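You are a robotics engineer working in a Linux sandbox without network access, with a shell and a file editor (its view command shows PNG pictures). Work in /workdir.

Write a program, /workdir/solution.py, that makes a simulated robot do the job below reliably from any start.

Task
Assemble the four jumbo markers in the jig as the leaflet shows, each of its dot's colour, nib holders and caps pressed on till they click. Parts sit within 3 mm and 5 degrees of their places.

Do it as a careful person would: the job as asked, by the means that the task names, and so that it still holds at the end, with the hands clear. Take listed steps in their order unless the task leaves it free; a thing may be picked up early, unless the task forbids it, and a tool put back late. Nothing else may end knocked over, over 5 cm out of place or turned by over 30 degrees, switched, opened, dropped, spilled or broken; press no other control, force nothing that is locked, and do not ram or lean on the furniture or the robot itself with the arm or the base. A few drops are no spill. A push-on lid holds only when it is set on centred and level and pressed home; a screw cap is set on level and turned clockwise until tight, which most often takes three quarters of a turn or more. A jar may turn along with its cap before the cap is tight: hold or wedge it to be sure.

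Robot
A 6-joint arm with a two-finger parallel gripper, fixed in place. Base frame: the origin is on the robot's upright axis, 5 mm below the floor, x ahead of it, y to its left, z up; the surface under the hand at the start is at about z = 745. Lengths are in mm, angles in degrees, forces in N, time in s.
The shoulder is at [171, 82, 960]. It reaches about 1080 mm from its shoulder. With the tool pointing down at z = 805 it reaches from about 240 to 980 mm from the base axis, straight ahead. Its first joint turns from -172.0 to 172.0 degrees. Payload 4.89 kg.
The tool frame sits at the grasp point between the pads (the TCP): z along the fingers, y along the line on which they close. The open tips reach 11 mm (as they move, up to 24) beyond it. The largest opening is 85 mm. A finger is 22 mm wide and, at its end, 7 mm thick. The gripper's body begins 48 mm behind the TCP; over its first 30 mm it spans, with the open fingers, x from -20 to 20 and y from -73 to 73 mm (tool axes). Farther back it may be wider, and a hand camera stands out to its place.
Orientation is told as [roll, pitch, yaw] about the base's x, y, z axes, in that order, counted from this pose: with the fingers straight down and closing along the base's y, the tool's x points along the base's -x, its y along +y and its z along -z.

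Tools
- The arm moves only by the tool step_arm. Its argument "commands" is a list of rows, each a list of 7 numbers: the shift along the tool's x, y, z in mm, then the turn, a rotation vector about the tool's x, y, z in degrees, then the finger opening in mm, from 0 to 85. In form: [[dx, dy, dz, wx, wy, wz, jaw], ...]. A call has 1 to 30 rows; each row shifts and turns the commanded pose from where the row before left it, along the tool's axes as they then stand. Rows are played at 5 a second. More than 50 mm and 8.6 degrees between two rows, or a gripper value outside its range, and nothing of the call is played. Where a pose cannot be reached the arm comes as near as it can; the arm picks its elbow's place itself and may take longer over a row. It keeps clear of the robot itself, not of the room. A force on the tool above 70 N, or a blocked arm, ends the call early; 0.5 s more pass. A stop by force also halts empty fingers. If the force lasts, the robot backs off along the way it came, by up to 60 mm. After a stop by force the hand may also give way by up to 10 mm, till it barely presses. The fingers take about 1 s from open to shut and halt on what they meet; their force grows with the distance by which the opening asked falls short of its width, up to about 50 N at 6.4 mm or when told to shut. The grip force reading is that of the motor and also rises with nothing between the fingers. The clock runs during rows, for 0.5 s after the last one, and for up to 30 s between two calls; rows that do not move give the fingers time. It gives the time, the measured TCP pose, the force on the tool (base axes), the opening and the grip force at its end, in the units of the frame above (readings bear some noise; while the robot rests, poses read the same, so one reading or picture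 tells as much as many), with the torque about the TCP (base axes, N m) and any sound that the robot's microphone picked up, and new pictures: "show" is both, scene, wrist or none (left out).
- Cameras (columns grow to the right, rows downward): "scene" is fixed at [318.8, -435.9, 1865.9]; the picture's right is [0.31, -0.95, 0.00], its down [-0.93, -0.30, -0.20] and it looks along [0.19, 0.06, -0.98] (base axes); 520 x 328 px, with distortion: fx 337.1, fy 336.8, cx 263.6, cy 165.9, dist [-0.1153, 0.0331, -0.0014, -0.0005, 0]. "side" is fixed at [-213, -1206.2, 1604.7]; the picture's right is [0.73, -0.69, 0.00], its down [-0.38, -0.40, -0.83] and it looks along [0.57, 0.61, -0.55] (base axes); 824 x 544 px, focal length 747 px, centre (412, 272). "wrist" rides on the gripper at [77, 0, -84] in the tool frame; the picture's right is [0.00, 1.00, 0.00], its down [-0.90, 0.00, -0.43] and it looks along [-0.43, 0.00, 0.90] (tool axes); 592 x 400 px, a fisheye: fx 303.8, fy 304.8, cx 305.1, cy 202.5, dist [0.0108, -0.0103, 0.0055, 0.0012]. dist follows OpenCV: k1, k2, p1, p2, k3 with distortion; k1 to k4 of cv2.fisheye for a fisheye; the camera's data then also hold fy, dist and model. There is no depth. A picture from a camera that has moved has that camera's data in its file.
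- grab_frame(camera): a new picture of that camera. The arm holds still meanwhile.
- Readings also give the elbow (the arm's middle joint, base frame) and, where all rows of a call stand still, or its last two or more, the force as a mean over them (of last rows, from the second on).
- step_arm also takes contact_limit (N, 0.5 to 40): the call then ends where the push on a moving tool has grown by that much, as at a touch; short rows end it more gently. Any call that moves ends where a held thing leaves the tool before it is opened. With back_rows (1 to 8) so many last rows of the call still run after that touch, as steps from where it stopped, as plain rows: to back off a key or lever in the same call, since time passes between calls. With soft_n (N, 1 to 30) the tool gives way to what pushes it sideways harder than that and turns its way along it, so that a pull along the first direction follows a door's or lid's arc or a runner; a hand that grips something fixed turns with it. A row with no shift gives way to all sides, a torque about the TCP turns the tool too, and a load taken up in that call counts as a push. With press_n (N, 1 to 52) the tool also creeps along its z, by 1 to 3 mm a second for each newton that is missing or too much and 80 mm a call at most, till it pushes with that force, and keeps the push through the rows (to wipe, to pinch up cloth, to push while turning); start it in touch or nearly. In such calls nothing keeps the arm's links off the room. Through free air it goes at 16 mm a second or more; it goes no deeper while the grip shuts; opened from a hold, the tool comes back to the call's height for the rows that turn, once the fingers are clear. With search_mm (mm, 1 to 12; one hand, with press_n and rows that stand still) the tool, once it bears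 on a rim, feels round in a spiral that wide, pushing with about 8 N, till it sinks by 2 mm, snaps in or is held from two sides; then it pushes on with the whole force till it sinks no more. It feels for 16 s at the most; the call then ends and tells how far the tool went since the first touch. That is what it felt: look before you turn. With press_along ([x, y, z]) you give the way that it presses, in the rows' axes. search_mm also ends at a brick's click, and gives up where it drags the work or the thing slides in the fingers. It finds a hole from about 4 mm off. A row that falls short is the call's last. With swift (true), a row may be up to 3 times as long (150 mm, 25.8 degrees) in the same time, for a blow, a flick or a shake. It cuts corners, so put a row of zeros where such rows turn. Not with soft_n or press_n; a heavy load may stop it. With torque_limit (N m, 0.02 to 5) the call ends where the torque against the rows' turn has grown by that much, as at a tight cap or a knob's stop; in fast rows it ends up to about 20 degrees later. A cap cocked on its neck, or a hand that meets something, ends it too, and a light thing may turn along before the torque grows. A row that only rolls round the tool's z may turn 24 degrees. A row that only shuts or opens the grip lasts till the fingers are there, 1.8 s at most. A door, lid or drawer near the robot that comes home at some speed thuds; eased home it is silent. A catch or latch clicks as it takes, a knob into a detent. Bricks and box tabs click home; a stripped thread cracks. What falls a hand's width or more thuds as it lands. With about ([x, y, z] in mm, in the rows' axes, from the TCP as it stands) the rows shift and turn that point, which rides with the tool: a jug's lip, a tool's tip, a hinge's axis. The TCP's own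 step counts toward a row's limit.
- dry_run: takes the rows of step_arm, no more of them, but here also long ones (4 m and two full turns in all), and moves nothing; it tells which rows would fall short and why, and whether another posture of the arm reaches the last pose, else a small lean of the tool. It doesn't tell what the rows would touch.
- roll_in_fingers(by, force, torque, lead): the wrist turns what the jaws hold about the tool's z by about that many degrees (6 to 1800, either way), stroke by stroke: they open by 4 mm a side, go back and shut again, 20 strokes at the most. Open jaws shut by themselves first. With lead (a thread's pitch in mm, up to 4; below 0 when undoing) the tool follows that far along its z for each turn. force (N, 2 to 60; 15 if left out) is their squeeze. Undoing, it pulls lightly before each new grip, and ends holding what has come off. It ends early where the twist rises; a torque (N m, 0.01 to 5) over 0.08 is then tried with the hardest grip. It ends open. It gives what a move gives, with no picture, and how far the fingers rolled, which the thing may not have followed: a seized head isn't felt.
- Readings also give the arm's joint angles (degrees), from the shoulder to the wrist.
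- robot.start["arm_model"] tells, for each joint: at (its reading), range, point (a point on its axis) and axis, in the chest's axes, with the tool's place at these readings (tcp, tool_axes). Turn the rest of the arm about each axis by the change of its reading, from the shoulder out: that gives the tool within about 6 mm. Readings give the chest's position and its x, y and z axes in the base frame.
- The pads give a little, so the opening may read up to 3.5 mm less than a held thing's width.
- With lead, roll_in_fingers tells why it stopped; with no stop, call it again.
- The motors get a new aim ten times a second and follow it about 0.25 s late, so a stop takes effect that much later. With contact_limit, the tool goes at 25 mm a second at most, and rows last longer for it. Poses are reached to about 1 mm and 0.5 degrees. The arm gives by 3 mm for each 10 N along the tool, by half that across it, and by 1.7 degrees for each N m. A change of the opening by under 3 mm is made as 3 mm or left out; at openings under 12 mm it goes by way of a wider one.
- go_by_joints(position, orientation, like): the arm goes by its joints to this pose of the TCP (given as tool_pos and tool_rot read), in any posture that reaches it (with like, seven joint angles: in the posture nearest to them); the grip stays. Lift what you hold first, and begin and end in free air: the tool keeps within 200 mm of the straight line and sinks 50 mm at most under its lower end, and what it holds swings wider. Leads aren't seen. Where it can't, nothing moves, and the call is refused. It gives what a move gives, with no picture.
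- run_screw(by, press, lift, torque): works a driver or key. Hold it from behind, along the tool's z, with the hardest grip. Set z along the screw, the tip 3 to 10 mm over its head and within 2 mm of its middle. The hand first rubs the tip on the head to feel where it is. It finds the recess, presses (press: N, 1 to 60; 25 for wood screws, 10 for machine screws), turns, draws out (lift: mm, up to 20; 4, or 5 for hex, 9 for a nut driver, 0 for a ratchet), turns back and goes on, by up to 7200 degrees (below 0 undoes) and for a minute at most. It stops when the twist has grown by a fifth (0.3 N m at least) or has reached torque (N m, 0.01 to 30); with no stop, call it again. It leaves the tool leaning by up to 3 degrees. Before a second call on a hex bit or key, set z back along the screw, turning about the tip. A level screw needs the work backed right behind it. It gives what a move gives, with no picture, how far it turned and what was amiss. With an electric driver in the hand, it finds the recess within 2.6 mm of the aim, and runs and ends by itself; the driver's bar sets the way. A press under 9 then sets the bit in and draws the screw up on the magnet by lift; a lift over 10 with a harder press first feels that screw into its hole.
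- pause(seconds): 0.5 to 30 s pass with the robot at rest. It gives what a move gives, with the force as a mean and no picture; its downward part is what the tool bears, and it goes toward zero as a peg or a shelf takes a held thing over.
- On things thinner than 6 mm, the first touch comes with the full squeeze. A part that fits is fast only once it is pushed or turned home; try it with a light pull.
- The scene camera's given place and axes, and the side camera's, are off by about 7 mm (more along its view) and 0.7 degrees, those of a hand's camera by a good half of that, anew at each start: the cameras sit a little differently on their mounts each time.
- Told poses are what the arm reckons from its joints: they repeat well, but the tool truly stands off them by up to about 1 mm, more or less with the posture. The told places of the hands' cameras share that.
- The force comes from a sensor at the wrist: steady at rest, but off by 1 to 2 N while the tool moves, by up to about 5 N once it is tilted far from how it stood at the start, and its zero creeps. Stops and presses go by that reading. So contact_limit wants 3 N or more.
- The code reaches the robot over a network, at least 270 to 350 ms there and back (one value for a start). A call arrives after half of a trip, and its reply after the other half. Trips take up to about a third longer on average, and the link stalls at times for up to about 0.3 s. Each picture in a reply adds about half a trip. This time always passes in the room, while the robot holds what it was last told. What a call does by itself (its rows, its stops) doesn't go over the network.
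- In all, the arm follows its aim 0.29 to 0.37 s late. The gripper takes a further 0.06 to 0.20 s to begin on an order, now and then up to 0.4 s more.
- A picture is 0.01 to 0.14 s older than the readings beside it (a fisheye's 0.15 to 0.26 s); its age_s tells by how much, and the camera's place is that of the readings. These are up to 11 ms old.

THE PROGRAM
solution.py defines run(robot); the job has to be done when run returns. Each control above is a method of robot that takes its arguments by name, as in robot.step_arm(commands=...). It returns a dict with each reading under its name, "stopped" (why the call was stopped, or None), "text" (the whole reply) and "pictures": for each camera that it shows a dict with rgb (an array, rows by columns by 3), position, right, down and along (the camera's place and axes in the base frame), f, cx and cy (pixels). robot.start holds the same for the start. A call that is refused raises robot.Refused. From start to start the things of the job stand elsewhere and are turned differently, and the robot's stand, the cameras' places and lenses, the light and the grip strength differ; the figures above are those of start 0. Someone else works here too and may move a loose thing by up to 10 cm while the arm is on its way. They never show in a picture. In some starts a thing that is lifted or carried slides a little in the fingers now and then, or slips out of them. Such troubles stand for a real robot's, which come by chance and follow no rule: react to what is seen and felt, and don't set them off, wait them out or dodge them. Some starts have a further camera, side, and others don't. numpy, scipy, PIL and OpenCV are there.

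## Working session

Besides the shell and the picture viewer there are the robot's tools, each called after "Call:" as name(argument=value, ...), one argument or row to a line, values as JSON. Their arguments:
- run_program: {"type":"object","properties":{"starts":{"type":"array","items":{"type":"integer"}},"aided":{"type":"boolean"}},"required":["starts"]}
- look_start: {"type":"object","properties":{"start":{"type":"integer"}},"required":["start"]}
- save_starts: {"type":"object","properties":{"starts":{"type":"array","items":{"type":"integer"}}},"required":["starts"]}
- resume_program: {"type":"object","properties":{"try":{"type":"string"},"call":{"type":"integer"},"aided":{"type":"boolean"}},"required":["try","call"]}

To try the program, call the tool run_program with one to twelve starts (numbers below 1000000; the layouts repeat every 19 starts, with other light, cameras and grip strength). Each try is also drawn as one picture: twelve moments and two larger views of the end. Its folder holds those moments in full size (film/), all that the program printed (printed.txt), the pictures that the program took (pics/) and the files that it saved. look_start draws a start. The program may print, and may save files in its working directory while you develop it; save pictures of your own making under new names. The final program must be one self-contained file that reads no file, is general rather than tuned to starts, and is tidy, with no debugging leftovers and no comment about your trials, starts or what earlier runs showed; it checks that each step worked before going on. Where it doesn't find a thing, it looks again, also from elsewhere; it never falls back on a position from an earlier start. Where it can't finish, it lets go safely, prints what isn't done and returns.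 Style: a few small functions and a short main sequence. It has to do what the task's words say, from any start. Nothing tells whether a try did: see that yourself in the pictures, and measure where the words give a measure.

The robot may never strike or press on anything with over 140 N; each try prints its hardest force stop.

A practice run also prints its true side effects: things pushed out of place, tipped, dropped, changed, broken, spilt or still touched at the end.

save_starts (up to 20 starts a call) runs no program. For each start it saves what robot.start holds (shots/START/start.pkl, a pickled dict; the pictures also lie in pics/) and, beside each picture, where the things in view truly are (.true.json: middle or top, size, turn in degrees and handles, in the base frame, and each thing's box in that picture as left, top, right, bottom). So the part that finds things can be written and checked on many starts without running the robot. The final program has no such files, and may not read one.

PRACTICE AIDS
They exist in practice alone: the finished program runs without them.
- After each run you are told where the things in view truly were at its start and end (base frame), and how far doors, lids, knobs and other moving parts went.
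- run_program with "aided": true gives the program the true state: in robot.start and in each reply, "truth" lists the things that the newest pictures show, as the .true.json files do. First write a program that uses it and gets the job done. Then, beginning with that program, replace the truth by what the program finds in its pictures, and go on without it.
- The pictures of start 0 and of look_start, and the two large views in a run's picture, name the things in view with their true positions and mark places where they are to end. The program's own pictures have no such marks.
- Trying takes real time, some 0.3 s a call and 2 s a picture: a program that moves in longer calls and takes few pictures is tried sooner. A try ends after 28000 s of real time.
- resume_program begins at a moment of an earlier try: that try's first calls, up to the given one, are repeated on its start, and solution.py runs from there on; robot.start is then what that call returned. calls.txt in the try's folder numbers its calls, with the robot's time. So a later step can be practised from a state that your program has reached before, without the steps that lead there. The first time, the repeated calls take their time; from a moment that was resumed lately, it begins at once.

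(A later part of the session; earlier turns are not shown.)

```bash
cd /workdir && cat src/50_parts.py src/60_scene.py
```

```text
# ---------------------------------------------------------------- the parts and how they look

@dataclass(frozen=True, eq=False)
class Kind:
    """A kind of part. Places along it count from its foot, the end that is down in the finished marker."""
    name: str
    length: float
    radius: float
    seat: float             # height of its foot over the table in the finished marker
    body: tuple             # from where to where it is coloured
    hold: tuple             # from where to where it may be gripped
    white: tuple = ()       # white stretches: from, to, radius
    trim: tuple = ()        # further coloured stretches
    mouth: tuple = ()       # place and radius of the open end, if that is what tells the ends apart

    def scaled(self, scale):
        return Kind(self.name, *(scale * np.array(v, float) for v in astuple(self)[1:]))

    @property
    def clicks(self):
        return self.name in ("nib holder", "cap")

    @property
    def heart(self):
        return np.mean(self.body)

    def sag(self, rise):
        """How far the part hangs under its heart when its axis rises by that sine."""
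        rims = [(0, self.radius), (self.body[1], self.radius)]
        rims += [(end, radius) for _, end, radius in (*self.white, *self.trim)]
        return np.max([(self.heart - along) * rise + radius * np.sqrt(1 - rise ** 2) for along, radius in rims], 0)


KINDS = (Kind("barrel", 84, 12.0, 5.9, (4, 69), (36, 74), white=((69, 74, 12), (74, 84, 10)), mouth=(84, 10.3)),
         Kind("ink core", 90, 7.0, 9.4, (0, 90), (66, 90)),
         Kind("nib holder", 50, 11.6, 79.8, (0, 23.4), (1, 23.4), white=((24, 33, 8.6),), trim=((42, 50, 3),)),
         Kind("cap", 37, 11.0, 102.7, (0, 37), (4, 36), mouth=(0, 11)))

# How each kind may rest: how likely that is, the tilt of its axis over the table, and whether it leans on something.
RESTS = {"barrel": ((1.0, 90, False), (0.9, 0, False), (0.7, -90, False), (0.8, 20, True)),
         "ink core": ((1.1, 90, False), (0.8, 0, False), (0.7, 20, True)),
         "nib holder": ((1.0, 0, False), (1.0, -19, False), (0.7, 90, False), (0.7, 15, True)),
         "cap": ((1.0, 0, False), (0.7, 90, False), (0.7, 15, True))}


@dataclass(eq=False)
class Part:
    kind: Kind
    colour: str
    foot: np.ndarray
    axis: np.ndarray
    sunk: float = 0.0       # how much of it is hidden in a hole
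    leaning: bool = False
    odds: float = 1.0       # of its resting this way
    match: float = 0.0      # how well it fitted the pictures, about 1 at best

    def at(self, along):
        return self.foot + np.multiply.outer(along, self.axis)

    @property
    def heart(self):
        return self.at(self.kind.heart)

    @property
    def upright(self):
        return abs(self.axis[2]) > 0.95

    @property
    def merit(self):
        return self.odds * self.match

    @property
    def name(self):
        return f"{self.colour} {self.kind.name}"

    def resting(self, floor, tilt):
        """The part with its heart over the same spot, but tilted so and resting on `floor`."""
        axis = heading(yaw_of(self.axis)) * np.cos(np.radians(tilt)) + UP * np.sin(np.radians(tilt))
        heart = np.r_[self.heart[:2], floor + self.kind.sag(axis[2])]
        return replace(self, foot=heart - self.kind.heart * axis, axis=axis)

    def likely_rests(self, floor):
        """The ways in which a part that was laid here may have settled."""
        tilts = [tilt for odds, tilt, _ in RESTS[self.kind.name] if odds == 1 and tilt < 90]
        return [self.resting(floor, tilt) for tilt in tilts] or [self]

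    def along(self, axis):
        return replace(self, foot=self.heart - self.kind.heart * axis, axis=axis)

    def turned(self, angle):
        return self.along(turn(angle * UP) @ self.axis)

    def both_ways(self):
        return self, self.along(-self.axis)


def edge_contrast(view, paint, stretch, feet, axes, blur, count, sleeve=False, footless=False):
    """For each pose of a cylinder: how much more of the paint lies just inside its outline than just outside.

    Of a sleeve the ends are hidden, so that only the near halves of its rims show.
    """
    start, end, radius = stretch
    sight = feet + (start + end) / 2 * axes - view.eye
    margin = (1.6 * np.linalg.norm(sight[0]) / view.focal[0]) + blur
    side = unit(np.cross(axes, sight) + 1e-6)[:, None]
    near = np.cross(axes, side[:, 0])[:, None]
    along = np.linspace(start, end, 2 * count + 1)[1::2, None]
    line = feet[:, None] + along * axes[:, None]
    points, normals = [line + radius * side, line - radius * side], [side + 0 * line, 0 * line - side]
    angles = np.linspace(0, np.pi, count + 2)[1:-1, None]
    for place, way in ((start, -1), (end, 1))[footless:]:
        rim = (feet + place * axes)[:, None]
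        sight = unit(rim - view.eye)
        slant = (sight * axes[:, None]).sum(-1, keepdims=True)
        half = 1 if sleeve else np.sign(way * slant)
        points.append(rim + radius * (np.cos(angles) * side + half * np.sin(angles) * near))
        normals.append(unit(np.cos(angles) * half * way * slant * side
                            + way * np.sin(angles) * unit(axes[:, None] - slant * sight + 1e-6)))
    points, normals = np.concatenate(points, 1), np.concatenate(normals, 1)
    inside = view.sample(paint, points - min(margin, 0.7 * radius) * normals)
    return (inside - view.sample(paint, points + margin * normals)).clip(-0.5, 1).mean(1)


def mouth_contrast(view, middles, axes, radius):
    """For each pose of a round mouth: how much darker it is than its rim, at places all round."""
    side = unit(np.cross(axes, middles - view.eye) + 1e-6)
    ring = radius * blend(side[:, None], np.cross(axes, side)[:, None], np.arange(0, 360, 20))
    rim, inside = (view.sample("light", middles[:, None] + share * ring) + 0.02 for share in (0.88, 0.5))
    return np.log(rim / inside)


def likeness(part, views, feet, axes, blur):
    """For each pose: how well the part would explain the pictures, about 1 at best."""
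    kind, total = part.kind, 0
    labelled, stretch = kind.name == "barrel", (max(kind.body[0], part.sunk), kind.body[1], kind.radius)
    for view in views:
        body = edge_contrast(view, part.colour, stretch, feet, axes, blur, 6, sleeve=labelled)
        if labelled and part.axis[2] > 0.95:
            body *= 1 + mouth_contrast(view, feet + kind.length * axes, axes, kind.mouth[1]).mean(1).clip(0, 1)
        rest = [edge_contrast(view, paint, other, feet, axes, blur / 2, 3, footless=True)
                for paint, others in (("white", kind.white), (part.colour, kind.trim)) for other in others]
        total += 0.7 * body + 0.45 * np.mean(rest, 0) if rest else body
    return total / len(views) * (1.4 if labelled else 1.0)


def climb(score, start, spread, rounds):
    """A random search for the highest score, with a spread that narrows from round to round."""
    random, best = np.random.default_rng(0), np.array([start], float)
    for k in range(rounds):
        tries = best[random.integers(len(best), size=100)] + random.normal(size=(100, len(start))) * spread * 0.62 ** k
        tries[:len(best)] = best
        scores = score(tries, 0.4 * spread[0] * 0.62 ** k if k < rounds - 1 else 0)
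        best = tries[np.argsort(-scores)[:8]]
    return best[0], scores.max()


def fit_part(guess, views, floor, spread, rounds=9):
    """The best pose near `guess`; `spread` is that of the place, the height over `floor`, the yaw and the tilt."""
    kind = guess.kind

    def poses(x):
        yaw, tilt = np.radians(x[:, 3:].T)
        axes = np.stack([np.cos(yaw) * np.cos(tilt), np.sin(yaw) * np.cos(tilt), np.sin(tilt)], -1)
        return np.c_[x[:, :2], floor + np.abs(x[:, 2]) + kind.sag(axes[:, 2])] - kind.heart * axes, axes

    rise = np.clip(guess.axis[2], -1, 1)
    height = max(guess.heart[2] - kind.sag(rise) - floor, 0)
    start = [*guess.heart[:2], height, yaw_of(guess.axis), np.degrees(np.arcsin(rise))]
    x, match = climb(lambda x, blur: likeness(guess, views, *poses(x), blur),
                     start, np.array([spread[0], *spread], float), rounds)
    feet, axes = poses(x[None])
    return replace(guess, foot=feet[0], axis=axes[0], match=match)


def slid(part, views):
    """The part shifted lengthwise over the table to where it fits the pictures best."""
    feet = part.foot + np.outer(np.linspace(-0.4, 0.4, 51) * part.kind.length, part.axis * [1, 1, 0])
    return replace(part, foot=feet[likeness(part, views, feet, part.axis + 0 * feet, blur=1).argmax()])


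def hollowness(part, views):
    """How much darker the part's mouth is than the rim all round it; None if no picture looks into the mouth."""
    along, radius = part.kind.mouth
    mouth, outward = part.at(along), part.axis * (1 if along else -1)
    views = [view for view in views if unit(view.eye - mouth) @ outward > 0.45 and view.shows(mouth)]
    if not views:
        return None
    view = max(views, key=lambda view: unit(view.eye - mouth) @ outward)
    steps = np.array(list(itertools.product(np.linspace(-2, 2, 9), repeat=2)))
    middles = mouth + steps @ across(unit(view.eye - mouth))
    return np.percentile(mouth_contrast(view, middles, part.axis, radius), 25, axis=1).max()


# ---------------------------------------------------------------- what stands on the table

@dataclass
class Block:
    """An obstacle that is solid down to the table: a rectangle with rounded corners, and a top."""
    middle: np.ndarray
    yaw: float
    half: tuple
    top: float
    rounding: float = 0.0
    slope: float = 0.0      # of the top along the yaw

    def distance(self, points):
        (cos, sin, _), x, y = heading(self.yaw), points[..., 0] - self.middle[0], points[..., 1] - self.middle[1]
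        x, y = cos * x + sin * y, cos * y - sin * x
        beside = corner_distance(np.abs(x) - self.half[0] + self.rounding, np.abs(y) - self.half[1] + self.rounding)
        above = (points[..., 2] - self.top - self.slope * x) / np.hypot(1, self.slope)
        return corner_distance(beside - self.rounding, above)


def corner_distance(a, b):
    return np.hypot(np.maximum(a, 0), np.maximum(b, 0)) + np.minimum(np.maximum(a, b), 0)


def distance_to(blocks, points):
    """From each point to the nearest block, up to 100 mm."""
    low, high = points.reshape(-1, 3).min(0), points.reshape(-1, 3).max(0)
    nearest = np.full(points.shape[:-1], 100.0)
    for block in blocks:
        if np.linalg.norm((block.middle - block.middle.clip(low, high))[:2]) < np.hypot(*block.half) + 100:
            nearest = np.minimum(nearest, block.distance(points))
    return nearest


def block_of(part):
    kind, rise = part.kind, part.axis[2]
    level = np.sqrt(max(1 - rise ** 2, 0))
    middle, yaw = part.at(kind.length / 2), yaw_of(part.axis)
    half = (kind.length / 2 * level + kind.radius * abs(rise), kind.radius)
    if abs(rise) > 0.7:
        return Block(middle, yaw, half, middle[2] + kind.length / 2 * abs(rise) + kind.radius * level, kind.radius)
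    return Block(middle, yaw, half, middle[2] + kind.radius / level, 3.0, rise / level)


def leaflet_blocks(jig, edge, yaw, half_width):
    """The leaning face of the leaflet, by the middle of its lower edge, and the room behind it."""
    slope = 1 / np.tan(np.radians(LEAFLET_LEAN))
    depth, halfway = LEAFLET_HEIGHT / slope, jig.table + LEAFLET_HEIGHT / 2
    return [Block(edge + heading(yaw) * (depth / 2 - 3), yaw, (depth / 2, half_width), halfway, slope=slope),
            Block(edge + heading(yaw) * (depth + 77), yaw, (80, half_width), jig.table + LEAFLET_HEIGHT)]


def find_leaflet(views, jig):
    """The leaflet as an obstacle. Its lower edge is the strongest long step from dark to bright behind the jig."""
    def step_map(yaw):
        grid = np.stack(np.meshgrid(np.arange(110, 400, 3.0), np.arange(-600, 600, 3.0), jig.table - jig.middle[2]), -1)
        points = jig.middle + grid[:, :, 0] @ turn(yaw * UP).T
        layers = np.ma.array([view.sample("light", points) for view in views],
                             mask=[~view.shows(points) for view in views])
        light = np.ma.log(np.ma.median(layers, 0) + 0.05)
        step = (light[:, 3:] - light[:, :-3]).filled(0).clip(-0.1, 0.5)
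        step = cv2.blur(step, (1, int(LEAFLET_WIDTH / 3)), borderType=cv2.BORDER_CONSTANT)
        row, column = np.unravel_index(step.argmax(), step.shape)
        return step.max(), yaw, points[row, column + 1]

    yaw = max(step_map(jig.yaw + d) for d in np.arange(-18, 19, 3.0))[1]
    _, yaw, edge = max(step_map(yaw + d) for d in np.arange(-2, 2.1, 1.0))
    return leaflet_blocks(jig, edge, yaw, LEAFLET_WIDTH / 2 + 30)


def overlap(a, b):
    ends = [part.at(np.linspace(0.15, 0.85, 6) * part.kind.length) for part in (a, b)]
    return np.linalg.norm(ends[0][:, None] - ends[1], axis=-1).min() < 0.75 * (a.kind.radius + b.kind.radius)


class Scene:
    """What is known of the table: the fixed things, the loose parts and the parts in the jig, by name."""

    def __init__(self, jig):
        self.jig, self.table, self.loose, self.built = jig, jig.table, {}, {}
        self.last_seen = {}     # places of parts that have gone from there
        self.felt = {}          # true axes of caps that turned out to be upside down
        self.kinds = [kind.scaled(jig.scale) for kind in KINDS]
        self.plates = self.plate(jig.middle, JIG_EDGES, JIG_HEIGHT)
        self.tall = [Block(jig.middle + heading(jig.yaw) * (WALL_DISTANCE + 500), jig.yaw, (500, 3000), 3000)]

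    def plate(self, middle, edges, height, spare=0.0):
        """A holder for four parts with a lug at each end; `edges` count from `middle`."""
        scale, yaw = self.jig.scale, self.jig.yaw
        middle = middle + heading(yaw) * scale * np.mean(edges)
        half_length = scale * PLATE_LENGTH / 2 + spare
        return [Block(middle, yaw, (scale * np.ptp(edges) / 2, half_length), self.table + scale * height),
                Block(middle, yaw, (11.0, half_length + 22), self.table + 7)]

    def layer(self, height):
        """An obstacle of that height all over the table."""
        return [Block(self.jig.middle, 0, (2000, 2000), self.table + height)]

    def add_rack(self):
        """Places the rack by the ink cores that stand in it."""
        places = [part.foot @ self.jig.axes for part in self.loose.values() if part.sunk]
        if len(places) < 2:
            raise Trouble("the rack of ink cores wasn't found")
        ahead, left, _ = np.transpose(places)
        middle = self.jig.axes @ [np.median(ahead), (left.min() + left.max()) / 2, 0]
        unseen = max(3 * PITCH * self.jig.scale - np.ptp(left), 0)
        self.plates += self.plate(middle, RACK_EDGES, RACK_HEIGHT, unseen / 2)

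    def seated(self, kind, colour):
        """The part as it is to stand in the jig."""
        foot = np.r_[self.jig.hole(colour)[:2], self.table + kind.seat]
        hidden = {"barrel": self.jig.middle[2], "ink core": self.table + self.kinds[0].seat + self.kinds[0].length}
        return Part(kind, colour, foot, UP, sunk=hidden.get(kind.name, foot[2]) - foot[2])

    def foreseen(self, part):
        """The scene without the part, at its fullest during the step that takes the part."""
        later, steps = copy.copy(self), self.kinds[:self.kinds.index(part.kind) + 1]
        later.loose = {name: other for name, other in self.loose.items()
                       if other.kind not in steps[:-1] and name != part.name}
        seated = itertools.starmap(self.seated, itertools.product(steps, COLOURS))
        later.built = {other.name: other for other in seated}
        return later

    def missing(self):
        return [(kind, colour) for kind in self.kinds for colour in COLOURS
                if not {f"{colour} {kind.name}"} & {*self.loose, *self.built}]

    def forget(self, part):
        self.last_seen[part.name] = part.heart
        self.loose.pop(part.name, None)

    def forget_all(self, colour):
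        self.loose = {name: part for name, part in self.loose.items() if part.colour != colour}
        self.last_seen = {name: place for name, place in self.last_seen.items() if not name.startswith(colour)}

    def parts(self):
        return [*self.loose.values(), *self.built.values()]

    def blocks(self, without=None):
        """All obstacles but the parts that overlap `without`."""
        others = [part for part in self.parts() if not (without and overlap(part, without))]
        return self.plates + self.tall + [block_of(part) for part in others]

    def in_sight(self, eyes, part, along=None):
        """From which places nothing hides the part's body, or the places `along` it."""
        side = across(part.axis)[0] * 0.8 * part.kind.radius
        along = np.interp([0.35, 0.9], [0, 1], [part.sunk, part.kind.body[1]]) if along is None else along
        spots = np.concatenate([part.at(along) + side, part.at(along) - side])
        sights = spots + unit(eyes[:, None] - spots) * np.arange(8, 220, 9.0)[:, None, None, None]
        apart = [block for block in self.blocks(part) if block.distance(spots).max() > 0]
        return distance_to(apart, sights).min((0, 2)) > 0

    def views_of(self, part, views, most=5):
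        """The pictures that show the part best."""
        ends = part.at(np.maximum(part.kind.body, part.sunk))
        clear = self.in_sight(np.array([view.eye for view in views]), part) if views else []
        views = [view for view, free in zip(views, clear) if free and view.shows(ends).all()]
        return sorted(views, key=lambda view: -np.linalg.norm(np.cross(view.eye - part.heart, part.axis))
                      / np.sum((view.eye - part.heart) ** 2))[:most]

    def right_way_round(self, part, views):
        """The cap or barrel with its mouth at the end that looks open, unless its axis is known by feel."""
        ways, eyes = part.both_ways(), np.array([view.eye for view in views])
        if not views:
            return part
        if part.name in self.felt and abs(part.axis @ self.felt[part.name]) > 0.95:
            return max(ways, key=lambda way: way.axis @ self.felt[part.name])
        darks = [hollowness(way, itertools.compress(views, self.in_sight(eyes, way, way.kind.mouth[:1])))
                 for way in ways]
        unseen = 0.42 if part.kind.name == "cap" else 0.1
        return ways[np.argmax([unseen if dark is None else dark for dark in darks])]

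    def floor_under(self, part):
        under = [plate.top for plate in self.plates[::2] if plate.distance(np.r_[part.heart[:2], self.table]) < -3]
        return self.table + RACK_FLOOR if part.sunk else max(under, default=self.table)

    def refit(self, part, views):
        """The part's pose by these pictures, if it has hardly moved; None if they don't show its place."""
        views = self.views_of(part, views)
        spread = (3, 2, 8, 6) if part.leaning else (3, 0, 10, 0)
        return fit_part(part, views, self.floor_under(part), spread) if views else None

    def refresh(self, views, within=np.inf):
        """Fits the loose parts anew by the pictures taken `within` that distance, and forgets those that are gone."""
        for part in list(self.loose.values()):
            shown = self.views_of(part, [view for view in views if np.linalg.norm(view.eye - part.heart) < within])
            now = self.refit(part, shown)
            if now and now.match < 0.4 * part.match:
                self.forget(part)
            elif len(shown) > 1:
                self.loose[part.name] = now

    def spots(self, views, middle, reach):
        """For each colour, the places round `middle` where most pictures agree on that colour."""
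        grid = np.stack(np.meshgrid(*(np.arange(-r, r, 4.0) for r in reach), 0), -1)[:, :, 0] @ self.jig.axes.T
        votes = dict.fromkeys(COLOURS, 0)
        for height in (13, 45):
            points = grid + [*middle[:2], self.table + height]
            shown = np.array([view.shows(points) / np.linalg.norm(points - view.eye, axis=-1) for view in views])
            shown *= distance_to(self.blocks(), points) > 3
            shown *= (points - self.jig.middle) @ self.jig.axes[:, 0] > -TABLE_FRONT
            for colour in COLOURS:
                vote = (shown * [view.sample(colour, points).clip(0, 1) for view in views]).sum(0)
                vote = cv2.GaussianBlur(vote / (shown.sum(0) + 1e-3), (0, 0), 1.2)
                votes[colour] = np.maximum(votes[colour], vote)
        peaks = {colour: (vote == cv2.dilate(vote, np.ones((9, 9)))) & (vote > 0.25) for colour, vote in votes.items()}
        return {colour: points[peak][np.argsort(-votes[colour][peak])[:10]] for colour, peak in peaks.items()}

    def guesses(self, kind, colour, spot):
        """Such a part at the spot in each way in which it may rest there, with the height of what it rests on."""
        along, room = heading(self.jig.yaw + 90), distance_to(self.blocks(), spot)
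        for odds, tilt, leaning in RESTS[kind.name]:
            guess = Part(kind, colour, spot - kind.heart * along, along, leaning=leaning, odds=odds)
            in_rack = len(self.plates) == 2 or self.floor_under(guess) > self.table
            if kind.name == "ink core" and tilt == 90 and in_rack:
                guess.sunk = RACK_HEIGHT - RACK_FLOOR
            if not leaning or room < 0.6 * kind.length:
                yield guess.resting(self.floor_under(guess), tilt), self.floor_under(guess)

    def identify(self, kind, colour, spot, views):
        """The likeliest way in which such a part rests at the spot, or None."""
        found = []
        for guess, floor in self.guesses(kind, colour, spot):
            shown = max(self.views_of(guess, views), self.views_of(guess.turned(90), views), key=len)
            spread = (10, 4, 180, 25) if guess.leaning else (2 + kind.length / 10, 0, 180, 0)
            if shown and (rough := fit_part(guess, shown, floor, spread, rounds=5)).match > 0.2:
                shown = self.views_of(rough, views) or shown
                rough.odds *= 1 if len(shown) >= min(len(views), 2) else 0.7
                turns = (0,) if rough.upright else (0, 90, 180, 270) if kind.name == "nib holder" else (0, 180)
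                starts = [slid(rough.turned(angle), shown) for angle in turns]
                found += [fit_part(start, shown, floor, np.minimum(spread, [2, 2, 8, 8]), rounds=6) for start in starts]
        found = [part for part in found if part.merit > LEAST_MATCH and not (part.leaning and part.upright)]
        return max(found, key=lambda part: part.merit, default=None)

    def confirm(self, expected, views):
        """The part as close pictures show it; None if it is gone, or was mixed up with another of its colour."""
        self.forget(expected)
        alike = [kind for kind in self.kinds if kind is expected.kind
                 or kind.clicks and expected.kind.clicks and f"{expected.colour} {kind.name}" not in self.built]
        found = filter(None, (self.identify(kind, expected.colour, expected.heart, views) for kind in alike))
        if part := max(found, key=lambda part: part.merit, default=None):
            self.last_seen[expected.name] = self.loose.get(part.name, expected).heart
            self.loose[part.name] = part
        return self.loose.get(expected.name)

    def detect(self, views, middle, reach):
        """Looks for the missing parts round `middle`, and shares out the patches of each colour among them."""
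        def merit(parts):
            clash = any(overlap(a, b) for a, b in itertools.combinations(parts, 2))
            return -1 if clash else sum(part.merit for part in parts)

        spots, missing, known = self.spots(views, middle, reach), self.missing(), self.parts()
        for colour in COLOURS:
            options = []
            for kind in (kind for kind in self.kinds if (kind, colour) in missing):
                found = filter(None, (self.identify(kind, colour, spot, views) for spot in spots[colour]))
                found = [part for part in found if not any(overlap(part, other) for other in known)]
                options.append(sorted(found, key=lambda part: -part.merit)[:4] + [None])
            choices = ([part for part in choice if part] for choice in itertools.product(*options))
            self.loose.update({part.name: part for part in max(choices, key=merit)})

    def update(self, views, middle, reach):
        if views:
            self.refresh(views)
            self.detect(views, middle, reach)
```

Call:
run_program(
  starts=[115,116,117,118,119,120,121,122,123,124,125,126],
  aided=false,
)

```text
start 115: the program ran to its end; ended at 1226 s after 450 calls; force stops 0; side effects: none; picture: runs/054_start115/film.png
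truly, at the start (base frame, mm): marker barrel middle [177.0, 641.0, 778.0], turned -144.0 degrees; ink core middle [157.0, 750.0, 786.0], turned -45.0 degrees; marker barrel middle [457.0, 689.0, 778.0], turned 53.0 degrees; ink core middle [232.0, 675.0, 786.0], turned -45.0 degrees; marker barrel middle [52.0, 895.0, 778.0], turned -46.0 degrees; ink core middle [119.0, 788.0, 786.0], turned -45.0 degrees; marker barrel middle [365.0, 690.0, 778.0], turned 145.0 degrees; ink core middle [194.0, 713.0, 786.0], turned -45.0 degrees; nib holder middle [524.0, 428.0, 748.0], turned -155.0 degrees; jumbo cap middle [601.0, 226.0, 747.0], turned 11.0 degrees; nib holder middle [560.0, 560.0, 748.0], turned -105.0 degrees; jumbo cap middle [633.0, 347.0, 747.0], turned -133.0 degrees; nib holder middle [470.0, 610.0, 748.0], turned -136.0 degrees; jumbo cap middle [446.0, 331.0, 747.0], turned -92.0 degrees; nib holder middle [598.0, 396.0, 748.0], turned -144.0 degrees; jumbo cap middle [790.0, 429.0, 747.0], turned -25.0 degrees
truly, at the end (base frame, mm): marker barrel middle [352.0, 576.0, 784.0], turned -125.0 degrees; ink core middle [352.0, 576.0, 791.0], turned -72.0 degrees; marker barrel middle [390.0, 538.0, 784.0], turned 43.0 degrees; ink core middle [390.0, 539.0, 791.0], turned -46.0 degrees; marker barrel middle [428.0, 501.0, 784.0], turned -26.0 degrees; ink core middle [428.0, 501.0, 791.0], turned -74.0 degrees; marker barrel middle [466.0, 463.0, 784.0], turned 123.0 degrees; ink core middle [467.0, 463.0, 791.0], turned -73.0 degrees; nib holder middle [352.0, 576.0, 843.0], turned -134.0 degrees; jumbo cap middle [352.0, 576.0, 859.0], turned -124.0 degrees; nib holder middle [390.0, 538.0, 843.0], turned -130.0 degrees; jumbo cap middle [390.0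, 538.0, 859.0], turned -127.0 degrees; nib holder middle [428.0, 501.0, 843.0], turned -142.0 degrees; jumbo cap middle [428.0, 501.0, 859.0], turned -136.0 degrees; nib holder middle [466.0, 463.0, 843.0], turned -151.0 degrees; jumbo cap middle [466.0, 463.0, 859.0], turned -147.0 degrees
all four markers are finished

start 116: the program ran to its end; ended at 1197 s after 456 calls; force stops 0; side effects: none; picture: runs/054_start116/film.png
truly, at the start (base frame, mm): marker barrel middle [724.0, 143.0, 784.0], turned -47.0 degrees; ink core middle [653.0, 380.0, 792.0], turned -95.0 degrees; marker barrel middle [590.0, 462.0, 784.0], turned 84.0 degrees; ink core middle [645.0, 272.0, 792.0], turned -95.0 degrees; marker barrel middle [478.0, 61.0, 784.0], turned 164.0 degrees; ink core middle [658.0, 434.0, 792.0], turned -95.0 degrees; marker barrel middle [802.0, 460.0, 784.0], turned 35.0 degrees; ink core middle [649.0, 326.0, 792.0], turned -95.0 degrees; nib holder middle [773.0, -325.0, 753.0], turned 151.0 degrees; jumbo cap middle [764.0, -451.0, 753.0], turned 26.0 degrees; nib holder middle [653.0, -218.0, 753.0], turned -35.0 degrees; jumbo cap middle [478.0, -177.0, 753.0], turned 178.0 degrees; nib holder middle [710.0, 68.0, 753.0], turned 170.0 degrees; jumbo cap middle [469.0, -312.0, 753.0], turned 149.0 degrees; nib holder middle [630.0, -127.0, 753.0], turned 25.0 degrees; jumbo cap middle [553.0, 31.0, 753.0], turned 149.0 degrees
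truly, at the end (base frame, mm): marker barrel middle [647.0, 119.0, 790.0], turned -46.0 degrees; ink core middle [646.0, 119.0, 797.0], turned -116.0 degrees; marker barrel middle [642.0, 65.0, 790.0], turned 85.0 degrees; ink core middle [642.0, 65.0, 797.0], turned -104.0 degrees; marker barrel middle [638.0, 11.0, 790.0], turned -166.0 degrees; ink core middle [638.0, 11.0, 797.0], turned -128.0 degrees; marker barrel middle [634.0, -43.0, 790.0], turned 7.0 degrees; ink core middle [634.0, -44.0, 797.0], turned -117.0 degrees; nib holder middle [647.0, 119.0, 850.0], turned 22.0 degrees; jumbo cap middle [647.0, 119.0, 867.0], turned 172.0 degrees; nib holder middle [642.0, 65.0, 850.0], turned 180.0 degrees; jumbo cap middle [642.0, 65.0, 867.0], turned -170.0 degrees; nib holder middle [638.0, 11.0, 850.0], turned 166.0 degrees; jumbo cap middle [638.0, 11.0, 866.0], turned 171.0 degrees; nib holder middle [634.0, -43.0, 850.0], turned 169.0 degrees; jumbo cap middle [634.0, -43.0, 866.0], turned 165.0 degrees
the black nib holder may have been moved
all four markers are finished

start 117: the program ran to its end; ended at 1446 s after 555 calls; force stops 0; side effects: none; picture: runs/054_start117/film.png
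truly, at the start (base frame, mm): marker barrel middle [744.0, -14.0, 793.0], turned -161.0 degrees; ink core middle [611.0, 208.0, 801.0], turned -86.0 degrees; marker barrel middle [724.0, 54.0, 793.0], turned -22.0 degrees; ink core middle [619.0, 97.0, 801.0], turned -86.0 degrees; marker barrel middle [784.0, -188.0, 793.0], turned 161.0 degrees; ink core middle [607.0, 263.0, 801.0], turned -86.0 degrees; marker barrel middle [671.0, 364.0, 761.0], turned 140.0 degrees; ink core middle [615.0, 153.0, 801.0], turned -86.0 degrees; nib holder middle [453.0, -175.0, 761.0], turned -25.0 degrees; jumbo cap middle [703.0, -300.0, 760.0], turned -5.0 degrees; nib holder middle [764.0, -113.0, 761.0], turned -78.0 degrees; jumbo cap middle [730.0, -191.0, 760.0], turned -156.0 degrees; nib holder middle [582.0, -170.0, 761.0], turned -34.0 degrees; jumbo cap middle [593.0, -430.0, 760.0], turned 130.0 degrees; nib holder middle [486.0, -521.0, 761.0], turned 18.0 degrees; jumbo cap middle [591.0, -364.0, 760.0], turned -42.0 degrees
truly, at the end (base frame, mm): marker barrel middle [646.0, -50.0, 799.0], turned -158.0 degrees; ink core middle [647.0, -50.0, 806.0], turned -91.0 degrees; marker barrel middle [651.0, -105.0, 799.0], turned -63.0 degrees; ink core middle [650.0, -105.0, 806.0], turned -116.0 degrees; marker barrel middle [655.0, -161.0, 799.0], turned 155.0 degrees; ink core middle [655.0, -161.0, 806.0], turned -110.0 degrees; marker barrel middle [659.0, -216.0, 799.0], turned 51.0 degrees; ink core middle [659.0, -215.0, 806.0], turned -118.0 degrees; nib holder middle [646.0, -50.0, 860.0], turned -177.0 degrees; jumbo cap middle [647.0, -51.0, 877.0], turned 11.0 degrees; nib holder middle [651.0, -105.0, 860.0], turned 172.0 degrees; jumbo cap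 middle [651.0, -105.0, 877.0], turned 157.0 degrees; nib holder middle [655.0, -161.0, 860.0], turned 158.0 degrees; jumbo cap middle [655.0, -161.0, 877.0], turned 1.0 degrees; nib holder middle [659.0, -216.0, 860.0], turned -179.0 degrees; jumbo cap middle [659.0, -216.0, 877.0], turned 156.0 degrees
a move was cut short (stopped in row 6: the held thing left the tool; the commanded pose is now the measured one)
a move was cut short (stopped in row 18: the held thing left the tool; the commanded pose is now the measured one)
a move was cut short (stopped in row 16: the held thing left the tool; the commanded pose is now the measured one)
all four markers are finished

start 118: the program ran to its end; ended at 1148 s after 430 calls; force stops 0; side effects: none; picture: runs/054_start118/film.png
truly, at the start (base frame, mm): marker barrel middle [747.0, -43.0, 776.0], turned 126.0 degrees; ink core middle [578.0, 10.0, 784.0], turned -94.0 degrees; marker barrel middle [518.0, -145.0, 776.0], turned -19.0 degrees; ink core middle [571.0, -94.0, 784.0], turned -94.0 degrees; marker barrel middle [566.0, 165.0, 746.0], turned 177.0 degrees; ink core middle [581.0, 62.0, 784.0], turned -94.0 degrees; marker barrel middle [486.0, -366.0, 776.0], turned -48.0 degrees; ink core middle [574.0, -42.0, 784.0], turned -94.0 degrees; nib holder middle [591.0, -527.0, 746.0], turned 93.0 degrees; jumbo cap middle [415.0, -390.0, 745.0], turned 143.0 degrees; nib holder middle [701.0, -363.0, 746.0], turned -122.0 degrees; jumbo cap middle [654.0, -427.0, 745.0], turned 41.0 degrees; nib holder middle [642.0, -499.0, 746.0], turned 82.0 degrees; jumbo cap middle [511.0, -629.0, 745.0], turned 86.0 degrees; nib holder middle [631.0, -325.0, 746.0], turned -175.0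 degrees; jumbo cap middle [508.0, -530.0, 745.0], turned 68.0 degrees
truly, at the end (base frame, mm): marker barrel middle [574.0, -253.0, 781.0], turned 104.0 degrees; ink core middle [574.0, -254.0, 788.0], turned -116.0 degrees; marker barrel middle [570.0, -305.0, 781.0], turned -49.0 degrees; ink core middle [571.0, -306.0, 788.0], turned -111.0 degrees; marker barrel middle [567.0, -357.0, 781.0], turned 86.0 degrees; ink core middle [567.0, -358.0, 788.0], turned -131.0 degrees; marker barrel middle [564.0, -409.0, 781.0], turned -49.0 degrees; ink core middle [563.0, -409.0, 788.0], turned -137.0 degrees; nib holder middle [574.0, -253.0, 839.0], turned 159.0 degrees; jumbo cap middle [574.0, -253.0, 855.0], turned 159.0 degrees; nib holder middle [570.0, -305.0, 839.0], turned 159.0 degrees; jumbo cap middle [570.0, -305.0, 855.0], turned 159.0 degrees; nib holder middle [567.0, -357.0, 839.0], turned 170.0 degrees; jumbo cap middle [567.0, -357.0, 855.0], turned 168.0 degrees; nib holder middle [564.0, -409.0, 839.0], turned 168.0 degrees; jumbo cap middle [564.0, -409.0, 855.0], turned 170.0 degrees
all four markers are finished

start 119: the program ran to its end; ended at 1083 s after 419 calls; force stops 0; side effects: none; picture: runs/054_start119/film.png
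truly, at the start (base frame, mm): marker barrel middle [647.0, -360.0, 780.0], turned -41.0 degrees; ink core middle [595.0, 19.0, 788.0], turned -95.0 degrees; marker barrel middle [524.0, -242.0, 780.0], turned 88.0 degrees; ink core middle [586.0, -87.0, 788.0], turned -95.0 degrees; marker barrel middle [651.0, -252.0, 780.0], turned -122.0 degrees; ink core middle [599.0, 72.0, 788.0], turned -95.0 degrees; marker barrel middle [768.0, 56.0, 780.0], turned 75.0 degrees; ink core middle [590.0, -34.0, 788.0], turned -95.0 degrees; nib holder middle [449.0, -303.0, 749.0], turned 154.0 degrees; jumbo cap middle [545.0, -598.0, 749.0], turned 35.0 degrees; nib holder middle [609.0, -489.0, 749.0], turned 10.0 degrees; jumbo cap middle [519.0, -527.0, 749.0], turned 111.0 degrees; nib holder middle [515.0, -684.0, 749.0], turned 70.0 degrees; jumbo cap middle [364.0, -386.0, 749.0], turned 84.0 degrees; nib holder middle [649.0, -426.0, 749.0], turned 1.0 degrees; jumbo cap middle [619.0, -592.0, 749.0], turned -108.0 degrees
truly, at the end (base frame, mm): marker barrel middle [587.0, -243.0, 785.0], turned -31.0 degrees; ink core middle [588.0, -243.0, 792.0], turned -122.0 degrees; marker barrel middle [583.0, -296.0, 785.0], turned 56.0 degrees; ink core middle [582.0, -296.0, 792.0], turned -102.0 degrees; marker barrel middle [579.0, -349.0, 785.0], turned -133.0 degrees; ink core middle [578.0, -350.0, 792.0], turned -132.0 degrees; marker barrel middle [574.0, -402.0, 785.0], turned 25.0 degrees; ink core middle [575.0, -403.0, 792.0], turned -136.0 degrees; nib holder middle [587.0, -243.0, 844.0], turned 158.0 degrees; jumbo cap middle [587.0, -243.0, 860.0], turned 165.0 degrees; nib holder middle [583.0, -296.0, 844.0], turned -34.0 degrees; jumbo cap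 middle [583.0, -296.0, 860.0], turned 26.0 degrees; nib holder middle [579.0, -349.0, 844.0], turned 160.0 degrees; jumbo cap middle [579.0, -349.0, 860.0], turned 169.0 degrees; nib holder middle [574.0, -402.0, 844.0], turned 159.0 degrees; jumbo cap middle [574.0, -402.0, 860.0], turned 159.0 degrees
the blue nib holder may have been moved
all four markers are finished

start 120: the program ran to its end; ended at 1173 s after 452 calls; force stops 0; side effects: none; picture: runs/054_start120/film.png
truly, at the start (base frame, mm): marker barrel middle [932.0, 41.0, 784.0], turned -145.0 degrees; ink core middle [958.0, -8.0, 793.0], turned -133.0 degrees; marker barrel middle [799.0, -146.0, 784.0], turned -92.0 degrees; ink core middle [881.0, -90.0, 793.0], turned -133.0 degrees; marker barrel middle [987.0, -179.0, 784.0], turned 166.0 degrees; ink core middle [996.0, 33.0, 793.0], turned -133.0 degrees; marker barrel middle [756.0, -174.0, 784.0], turned -127.0 degrees; ink core middle [920.0, -49.0, 793.0], turned -133.0 degrees; nib holder middle [503.0, -367.0, 752.0], turned 164.0 degrees; jumbo cap middle [700.0, -399.0, 752.0], turned 35.0 degrees; nib holder middle [628.0, -660.0, 752.0], turned 126.0 degrees; jumbo cap middle [511.0, -461.0, 752.0], turned 171.0 degrees; nib holder middle [418.0, -419.0, 752.0], turned 38.0 degrees; jumbo cap middle [590.0, -298.0, 752.0], turned 14.0 degrees; nib holder middle [376.0, -593.0, 752.0], turned 17.0 degrees; jumbo cap middle [488.0, -715.0, 752.0], turned 173.0 degrees
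truly, at the end (base frame, mm): marker barrel middle [793.0, -208.0, 790.0], turned -134.0 degrees; ink core middle [793.0, -209.0, 798.0], turned -133.0 degrees; marker barrel middle [755.0, -249.0, 790.0], turned -101.0 degrees; ink core middle [755.0, -248.0, 798.0], turned -155.0 degrees; marker barrel middle [716.0, -291.0, 790.0], turned -175.0 degrees; ink core middle [716.0, -291.0, 798.0], turned -143.0 degrees; marker barrel middle [679.0, -331.0, 790.0], turned -147.0 degrees; ink core middle [679.0, -331.0, 798.0], turned -155.0 degrees; nib holder middle [793.0, -208.0, 852.0], turned 152.0 degrees; jumbo cap middle [793.0, -208.0, 869.0], turned 138.0 degrees; nib holder middle [755.0, -249.0, 852.0], turned 49.0 degrees; jumbo cap middle [755.0, -249.0, 869.0], turned 152.0 degrees; nib holder middle [716.0, -291.0, 852.0], turned 140.0 degrees; jumbo cap middle [716.0, -291.0, 869.0], turned 165.0 degrees; nib holder middle [679.0, -331.0, 852.0], turned 150.0 degrees; jumbo cap middle [679.0, -331.0, 869.0], turned 152.0 degrees
all four markers are finished

start 121: the program ran to its end; ended at 1298 s after 498 calls; force stops 0; side effects: none; picture: runs/054_start121/film.png
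truly, at the start (base frame, mm): marker barrel middle [746.0, -85.0, 784.0], turned -127.0 degrees; ink core middle [645.0, 157.0, 792.0], turned -92.0 degrees; marker barrel middle [884.0, 134.0, 784.0], turned 65.0 degrees; ink core middle [642.0, 48.0, 792.0], turned -92.0 degrees; marker barrel middle [516.0, -60.0, 784.0], turned 86.0 degrees; ink core middle [647.0, 211.0, 792.0], turned -92.0 degrees; marker barrel middle [766.0, 242.0, 784.0], turned 117.0 degrees; ink core middle [643.0, 102.0, 792.0], turned -92.0 degrees; nib holder middle [684.0, -458.0, 753.0], turned 18.0 degrees; jumbo cap middle [572.0, -292.0, 753.0], turned -115.0 degrees; nib holder middle [691.0, -146.0, 753.0], turned 110.0 degrees; jumbo cap middle [739.0, -384.0, 753.0], turned -120.0 degrees; nib holder middle [783.0, -277.0, 753.0], turned -170.0 degrees; jumbo cap middle [555.0, -491.0, 753.0], turned -120.0 degrees; nib holder middle [728.0, -594.0, 753.0], turned 61.0 degrees; jumbo cap middle [720.0, -241.0, 753.0], turned -13.0 degrees
truly, at the end (base frame, mm): marker barrel middle [651.0, -105.0, 790.0], turned -166.0 degrees; ink core middle [651.0, -105.0, 797.0], turned -122.0 degrees; marker barrel middle [649.0, -159.0, 790.0], turned 45.0 degrees; ink core middle [650.0, -160.0, 797.0], turned -101.0 degrees; marker barrel middle [648.0, -213.0, 790.0], turned 46.0 degrees; ink core middle [648.0, -212.0, 797.0], turned -130.0 degrees; marker barrel middle [646.0, -267.0, 790.0], turned 75.0 degrees; ink core middle [646.0, -267.0, 797.0], turned -124.0 degrees; nib holder middle [651.0, -105.0, 850.0], turned 170.0 degrees; jumbo cap middle [651.0, -105.0, 866.0], turned 173.0 degrees; nib holder middle [649.0, -159.0, 850.0], turned -105.0 degrees; jumbo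 cap middle [649.0, -159.0, 866.0], turned 171.0 degrees; nib holder middle [648.0, -213.0, 850.0], turned 159.0 degrees; jumbo cap middle [648.0, -213.0, 866.0], turned 151.0 degrees; nib holder middle [646.0, -267.0, 850.0], turned 159.0 degrees; jumbo cap middle [646.0, -267.0, 866.0], turned -178.0 degrees
all four markers are finished

start 122: the program ran to its end; ended at 1018 s after 399 calls; force stops 0; side effects: none; picture: runs/054_start122/film.png
truly, at the start (base frame, mm): marker barrel middle [647.0, -157.0, 784.0], turned -160.0 degrees; ink core middle [711.0, 99.0, 792.0], turned -95.0 degrees; marker barrel middle [520.0, -35.0, 784.0], turned -53.0 degrees; ink core middle [701.0, -6.0, 792.0], turned -95.0 degrees; marker barrel middle [695.0, 256.0, 784.0], turned 39.0 degrees; ink core middle [716.0, 151.0, 792.0], turned -95.0 degrees; marker barrel middle [772.0, -179.0, 784.0], turned 103.0 degrees; ink core middle [706.0, 47.0, 792.0], turned -95.0 degrees; nib holder middle [468.0, -592.0, 754.0], turned 45.0 degrees; jumbo cap middle [602.0, -696.0, 753.0], turned -133.0 degrees; nib holder middle [696.0, -565.0, 754.0], turned 154.0 degrees; jumbo cap middle [669.0, -512.0, 753.0], turned 5.0 degrees; nib holder middle [803.0, -299.0, 754.0], turned 173.0 degrees; jumbo cap middle [536.0, -349.0, 753.0], turned 29.0 degrees; nib holder middle [580.0, -186.0, 754.0], turned -80.0 degrees; jumbo cap middle [547.0, -619.0, 753.0], turned -131.0 degrees
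truly, at the end (base frame, mm): marker barrel middle [699.0, -164.0, 789.0], turned -157.0 degrees; ink core middle [700.0, -163.0, 796.0], turned -103.0 degrees; marker barrel middle [694.0, -216.0, 789.0], turned -103.0 degrees; ink core middle [694.0, -216.0, 796.0], turned -118.0 degrees; marker barrel middle [689.0, -269.0, 789.0], turned -3.0 degrees; ink core middle [690.0, -268.0, 796.0], turned -124.0 degrees; marker barrel middle [684.0, -321.0, 789.0], turned 63.0 degrees; ink core middle [684.0, -320.0, 796.0], turned -134.0 degrees; nib holder middle [699.0, -164.0, 847.0], turned 172.0 degrees; jumbo cap middle [699.0, -164.0, 863.0], turned 161.0 degrees; nib holder middle [694.0, -217.0, 848.0], turned 170.0 degrees; jumbo cap middle [694.0, -218.0, 864.0], turned 169.0 degrees; nib holder middle [689.0, -268.0, 847.0], turned 158.0 degrees; jumbo cap middle [689.0, -268.0, 863.0], turned 160.0 degrees; nib holder middle [684.0, -321.0, 847.0], turned 160.0 degrees; jumbo cap middle [684.0, -321.0, 863.0], turned 160.0 degrees
all four markers are finished

start 123: the program ran to its end; ended at 1169 s after 436 calls; force stops 1, the hardest at 70 N; side effects: none; picture: runs/054_start123/film.png
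truly, at the start (base frame, mm): marker barrel middle [582.0, -210.0, 792.0], turned 156.0 degrees; ink core middle [579.0, -323.0, 801.0], turned -129.0 degrees; marker barrel middle [480.0, -379.0, 792.0], turned 179.0 degrees; ink core middle [511.0, -407.0, 801.0], turned -129.0 degrees; marker barrel middle [732.0, -428.0, 792.0], turned 170.0 degrees; ink core middle [613.0, -281.0, 801.0], turned -129.0 degrees; marker barrel middle [468.0, -609.0, 792.0], turned -174.0 degrees; ink core middle [545.0, -365.0, 801.0], turned -129.0 degrees; nib holder middle [215.0, -769.0, 762.0], turned -169.0 degrees; jumbo cap middle [279.0, -630.0, 761.0], turned 68.0 degrees; nib holder middle [316.0, -567.0, 762.0], turned -161.0 degrees; jumbo cap middle [203.0, -987.0, 761.0], turned 9.0 degrees; nib holder middle [278.0, -479.0, 762.0], turned 140.0 degrees; jumbo cap middle [339.0, -750.0, 761.0], turned -33.0 degrees; nib holder middle [258.0, -910.0, 762.0], turned 33.0 degrees; jumbo cap middle [143.0, -704.0, 761.0], turned -46.0 degrees
truly, at the end (base frame, mm): marker barrel middle [426.0, -535.0, 798.0], turned 126.0 degrees; ink core middle [427.0, -535.0, 805.0], turned -153.0 degrees; marker barrel middle [392.0, -577.0, 798.0], turned 139.0 degrees; ink core middle [392.0, -578.0, 805.0], turned -149.0 degrees; marker barrel middle [359.0, -619.0, 798.0], turned 141.0 degrees; ink core middle [359.0, -619.0, 805.0], turned -161.0 degrees; marker barrel middle [325.0, -661.0, 798.0], turned 155.0 degrees; ink core middle [325.0, -662.0, 805.0], turned -162.0 degrees; nib holder middle [426.0, -535.0, 858.0], turned 130.0 degrees; jumbo cap middle [426.0, -535.0, 874.0], turned 111.0 degrees; nib holder middle [392.0, -577.0, 858.0], turned 49.0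 degrees; jumbo cap middle [392.0, -577.0, 874.0], turned 146.0 degrees; nib holder middle [359.0, -619.0, 858.0], turned 130.0 degrees; jumbo cap middle [359.0, -619.0, 874.0], turned 127.0 degrees; nib holder middle [325.0, -661.0, 858.0], turned 130.0 degrees; jumbo cap middle [325.0, -661.0, 874.0], turned 128.0 degrees
all four markers are finished

start 124: the program ran to its end; ended at 1266 s after 476 calls; force stops 0; side effects: none; picture: runs/054_start124/film.png
truly, at the start (base frame, mm): marker barrel middle [458.0, -99.0, 784.0], turned 73.0 degrees; ink core middle [648.0, 196.0, 791.0], turned -87.0 degrees; marker barrel middle [466.0, 261.0, 784.0], turned -133.0 degrees; ink core middle [653.0, 92.0, 791.0], turned -87.0 degrees; marker barrel middle [571.0, -50.0, 784.0], turned -113.0 degrees; ink core middle [645.0, 248.0, 791.0], turned -87.0 degrees; marker barrel middle [757.0, 287.0, 784.0], turned -45.0 degrees; ink core middle [650.0, 144.0, 791.0], turned -87.0 degrees; nib holder middle [499.0, -387.0, 754.0], turned -43.0 degrees; jumbo cap middle [800.0, -275.0, 753.0], turned 114.0 degrees; nib holder middle [717.0, -144.0, 754.0], turned -100.0 degrees; jumbo cap middle [672.0, -302.0, 753.0], turned -112.0 degrees; nib holder middle [641.0, -414.0, 754.0], turned 97.0 degrees; jumbo cap middle [720.0, -362.0, 753.0], turned 79.0 degrees; nib holder middle [680.0, -482.0, 754.0], turned -101.0 degrees; jumbo cap middle [583.0, -191.0, 753.0], turned 127.0 degrees
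truly, at the end (base frame, mm): marker barrel middle [673.0, -67.0, 789.0], turned 43.0 degrees; ink core middle [673.0, -67.0, 796.0], turned -113.0 degrees; marker barrel middle [676.0, -118.0, 789.0], turned -176.0 degrees; ink core middle [676.0, -119.0, 796.0], turned -116.0 degrees; marker barrel middle [678.0, -170.0, 789.0], turned -150.0 degrees; ink core middle [678.0, -170.0, 796.0], turned -109.0 degrees; marker barrel middle [680.0, -222.0, 789.0], turned -86.0 degrees; ink core middle [680.0, -223.0, 796.0], turned 127.0 degrees; nib holder middle [673.0, -67.0, 847.0], turned 170.0 degrees; jumbo cap middle [673.0, -67.0, 863.0], turned 168.0 degrees; nib holder middle [676.0, -118.0, 847.0], turned 132.0 degrees; jumbo cap middle [676.0, -118.0, 863.0], turned 171.0 degrees; nib holder middle [678.0, -170.0, 847.0], turned 170.0 degrees; jumbo cap middle [678.0, -170.0, 863.0], turned 169.0 degrees; nib holder middle [680.0, -222.0, 847.0], turned 169.0 degrees; jumbo cap middle [680.0, -222.0, 863.0], turned 174.0 degrees
a move was cut short (stopped in row 10: the held thing left the tool; the commanded pose is now the measured one)
all four markers are finished

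start 125: the program ran to its end; ended at 1081 s after 419 calls; force stops 0; side effects: none; picture: runs/054_start125/film.png
truly, at the start (base frame, mm): marker barrel middle [762.0, -363.0, 776.0], turned -22.0 degrees; ink core middle [848.0, -94.0, 785.0], turned -134.0 degrees; marker barrel middle [1023.0, -244.0, 776.0], turned -103.0 degrees; ink core middle [771.0, -175.0, 785.0], turned -134.0 degrees; marker barrel middle [789.0, 14.0, 776.0], turned 130.0 degrees; ink core middle [887.0, -53.0, 785.0], turned -134.0 degrees; marker barrel middle [708.0, -24.0, 776.0], turned 48.0 degrees; ink core middle [810.0, -134.0, 785.0], turned -134.0 degrees; nib holder middle [690.0, -467.0, 744.0], turned -49.0 degrees; jumbo cap middle [336.0, -638.0, 744.0], turned 41.0 degrees; nib holder middle [499.0, -561.0, 744.0], turned -86.0 degrees; jumbo cap middle [354.0, -521.0, 744.0], turned -33.0 degrees; nib holder middle [377.0, -449.0, 744.0], turned -155.0 degrees; jumbo cap middle [590.0, -470.0, 744.0], turned -21.0 degrees; nib holder middle [505.0, -731.0, 744.0], turned -117.0 degrees; jumbo cap middle [373.0, -764.0, 744.0], turned -28.0 degrees
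truly, at the end (base frame, mm): marker barrel middle [681.0, -292.0, 782.0], turned -14.0 degrees; ink core middle [681.0, -292.0, 790.0], turned -141.0 degrees; marker barrel middle [642.0, -333.0, 782.0], turned -63.0 degrees; ink core middle [643.0, -332.0, 790.0], turned -155.0 degrees; marker barrel middle [604.0, -373.0, 782.0], turned 102.0 degrees; ink core middle [604.0, -374.0, 790.0], turned -163.0 degrees; marker barrel middle [565.0, -414.0, 782.0], turned 46.0 degrees; ink core middle [565.0, -414.0, 790.0], turned -166.0 degrees; nib holder middle [681.0, -292.0, 844.0], turned 148.0 degrees; jumbo cap middle [681.0, -292.0, 861.0], turned 143.0 degrees; nib holder middle [642.0, -333.0, 844.0], turned 139.0 degrees; jumbo cap middle [642.0, -333.0, 861.0], turned 148.0 degrees; nib holder middle [604.0, -373.0, 844.0], turned 151.0 degrees; jumbo cap middle [604.0, -373.0, 861.0], turned 94.0 degrees; nib holder middle [565.0, -414.0, 844.0], turned 126.0 degrees; jumbo cap middle [565.0, -414.0, 861.0], turned 152.0 degrees
all four markers are finished

start 126: the program ran to its end; ended at 1186 s after 443 calls; force stops 0; side effects: none; picture: runs/054_start126/film.png
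truly, at the start (base frame, mm): marker barrel middle [861.0, 163.0, 792.0], turned -159.0 degrees; ink core middle [629.0, 158.0, 801.0], turned -92.0 degrees; marker barrel middle [454.0, 224.0, 792.0], turned -150.0 degrees; ink core middle [627.0, 50.0, 801.0], turned -92.0 degrees; marker barrel middle [691.0, -58.0, 792.0], turned -175.0 degrees; ink core middle [631.0, 211.0, 801.0], turned -92.0 degrees; marker barrel middle [554.0, 174.0, 792.0], turned -135.0 degrees; ink core middle [628.0, 104.0, 801.0], turned -92.0 degrees; nib holder middle [644.0, -325.0, 762.0], turned 145.0 degrees; jumbo cap middle [764.0, -337.0, 761.0], turned -6.0 degrees; nib holder middle [486.0, -527.0, 762.0], turned -13.0 degrees; jumbo cap middle [546.0, -380.0, 761.0], turned -68.0 degrees; nib holder middle [784.0, -122.0, 762.0], turned 101.0 degrees; jumbo cap middle [651.0, -484.0, 761.0], turned -74.0 degrees; nib holder middle [568.0, -252.0, 762.0], turned -110.0 degrees; jumbo cap middle [458.0, -457.0, 761.0], turned 69.0 degrees
truly, at the end (base frame, mm): marker barrel middle [637.0, -104.0, 798.0], turned -180.0 degrees; ink core middle [637.0, -104.0, 805.0], turned -115.0 degrees; marker barrel middle [636.0, -157.0, 798.0], turned 129.0 degrees; ink core middle [636.0, -157.0, 805.0], turned -95.0 degrees; marker barrel middle [634.0, -211.0, 798.0], turned 135.0 degrees; ink core middle [634.0, -211.0, 805.0], turned -129.0 degrees; marker barrel middle [632.0, -265.0, 798.0], turned -176.0 degrees; ink core middle [633.0, -265.0, 805.0], turned -124.0 degrees; nib holder middle [637.0, -104.0, 858.0], turned -86.0 degrees; jumbo cap middle [637.0, -104.0, 874.0], turned 167.0 degrees; nib holder middle [636.0, -157.0, 858.0], turned 170.0 degrees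; jumbo cap middle [636.0, -157.0, 874.0], turned 169.0 degrees; nib holder middle [634.0, -211.0, 858.0], turned 179.0 degrees; jumbo cap middle [634.0, -211.0, 874.0], turned 169.0 degrees; nib holder middle [632.0, -264.0, 858.0], turned 174.0 degrees; jumbo cap middle [632.0, -264.0, 874.0], turned 155.0 degrees
the black nib holder may have been moved
all four markers are finished
```

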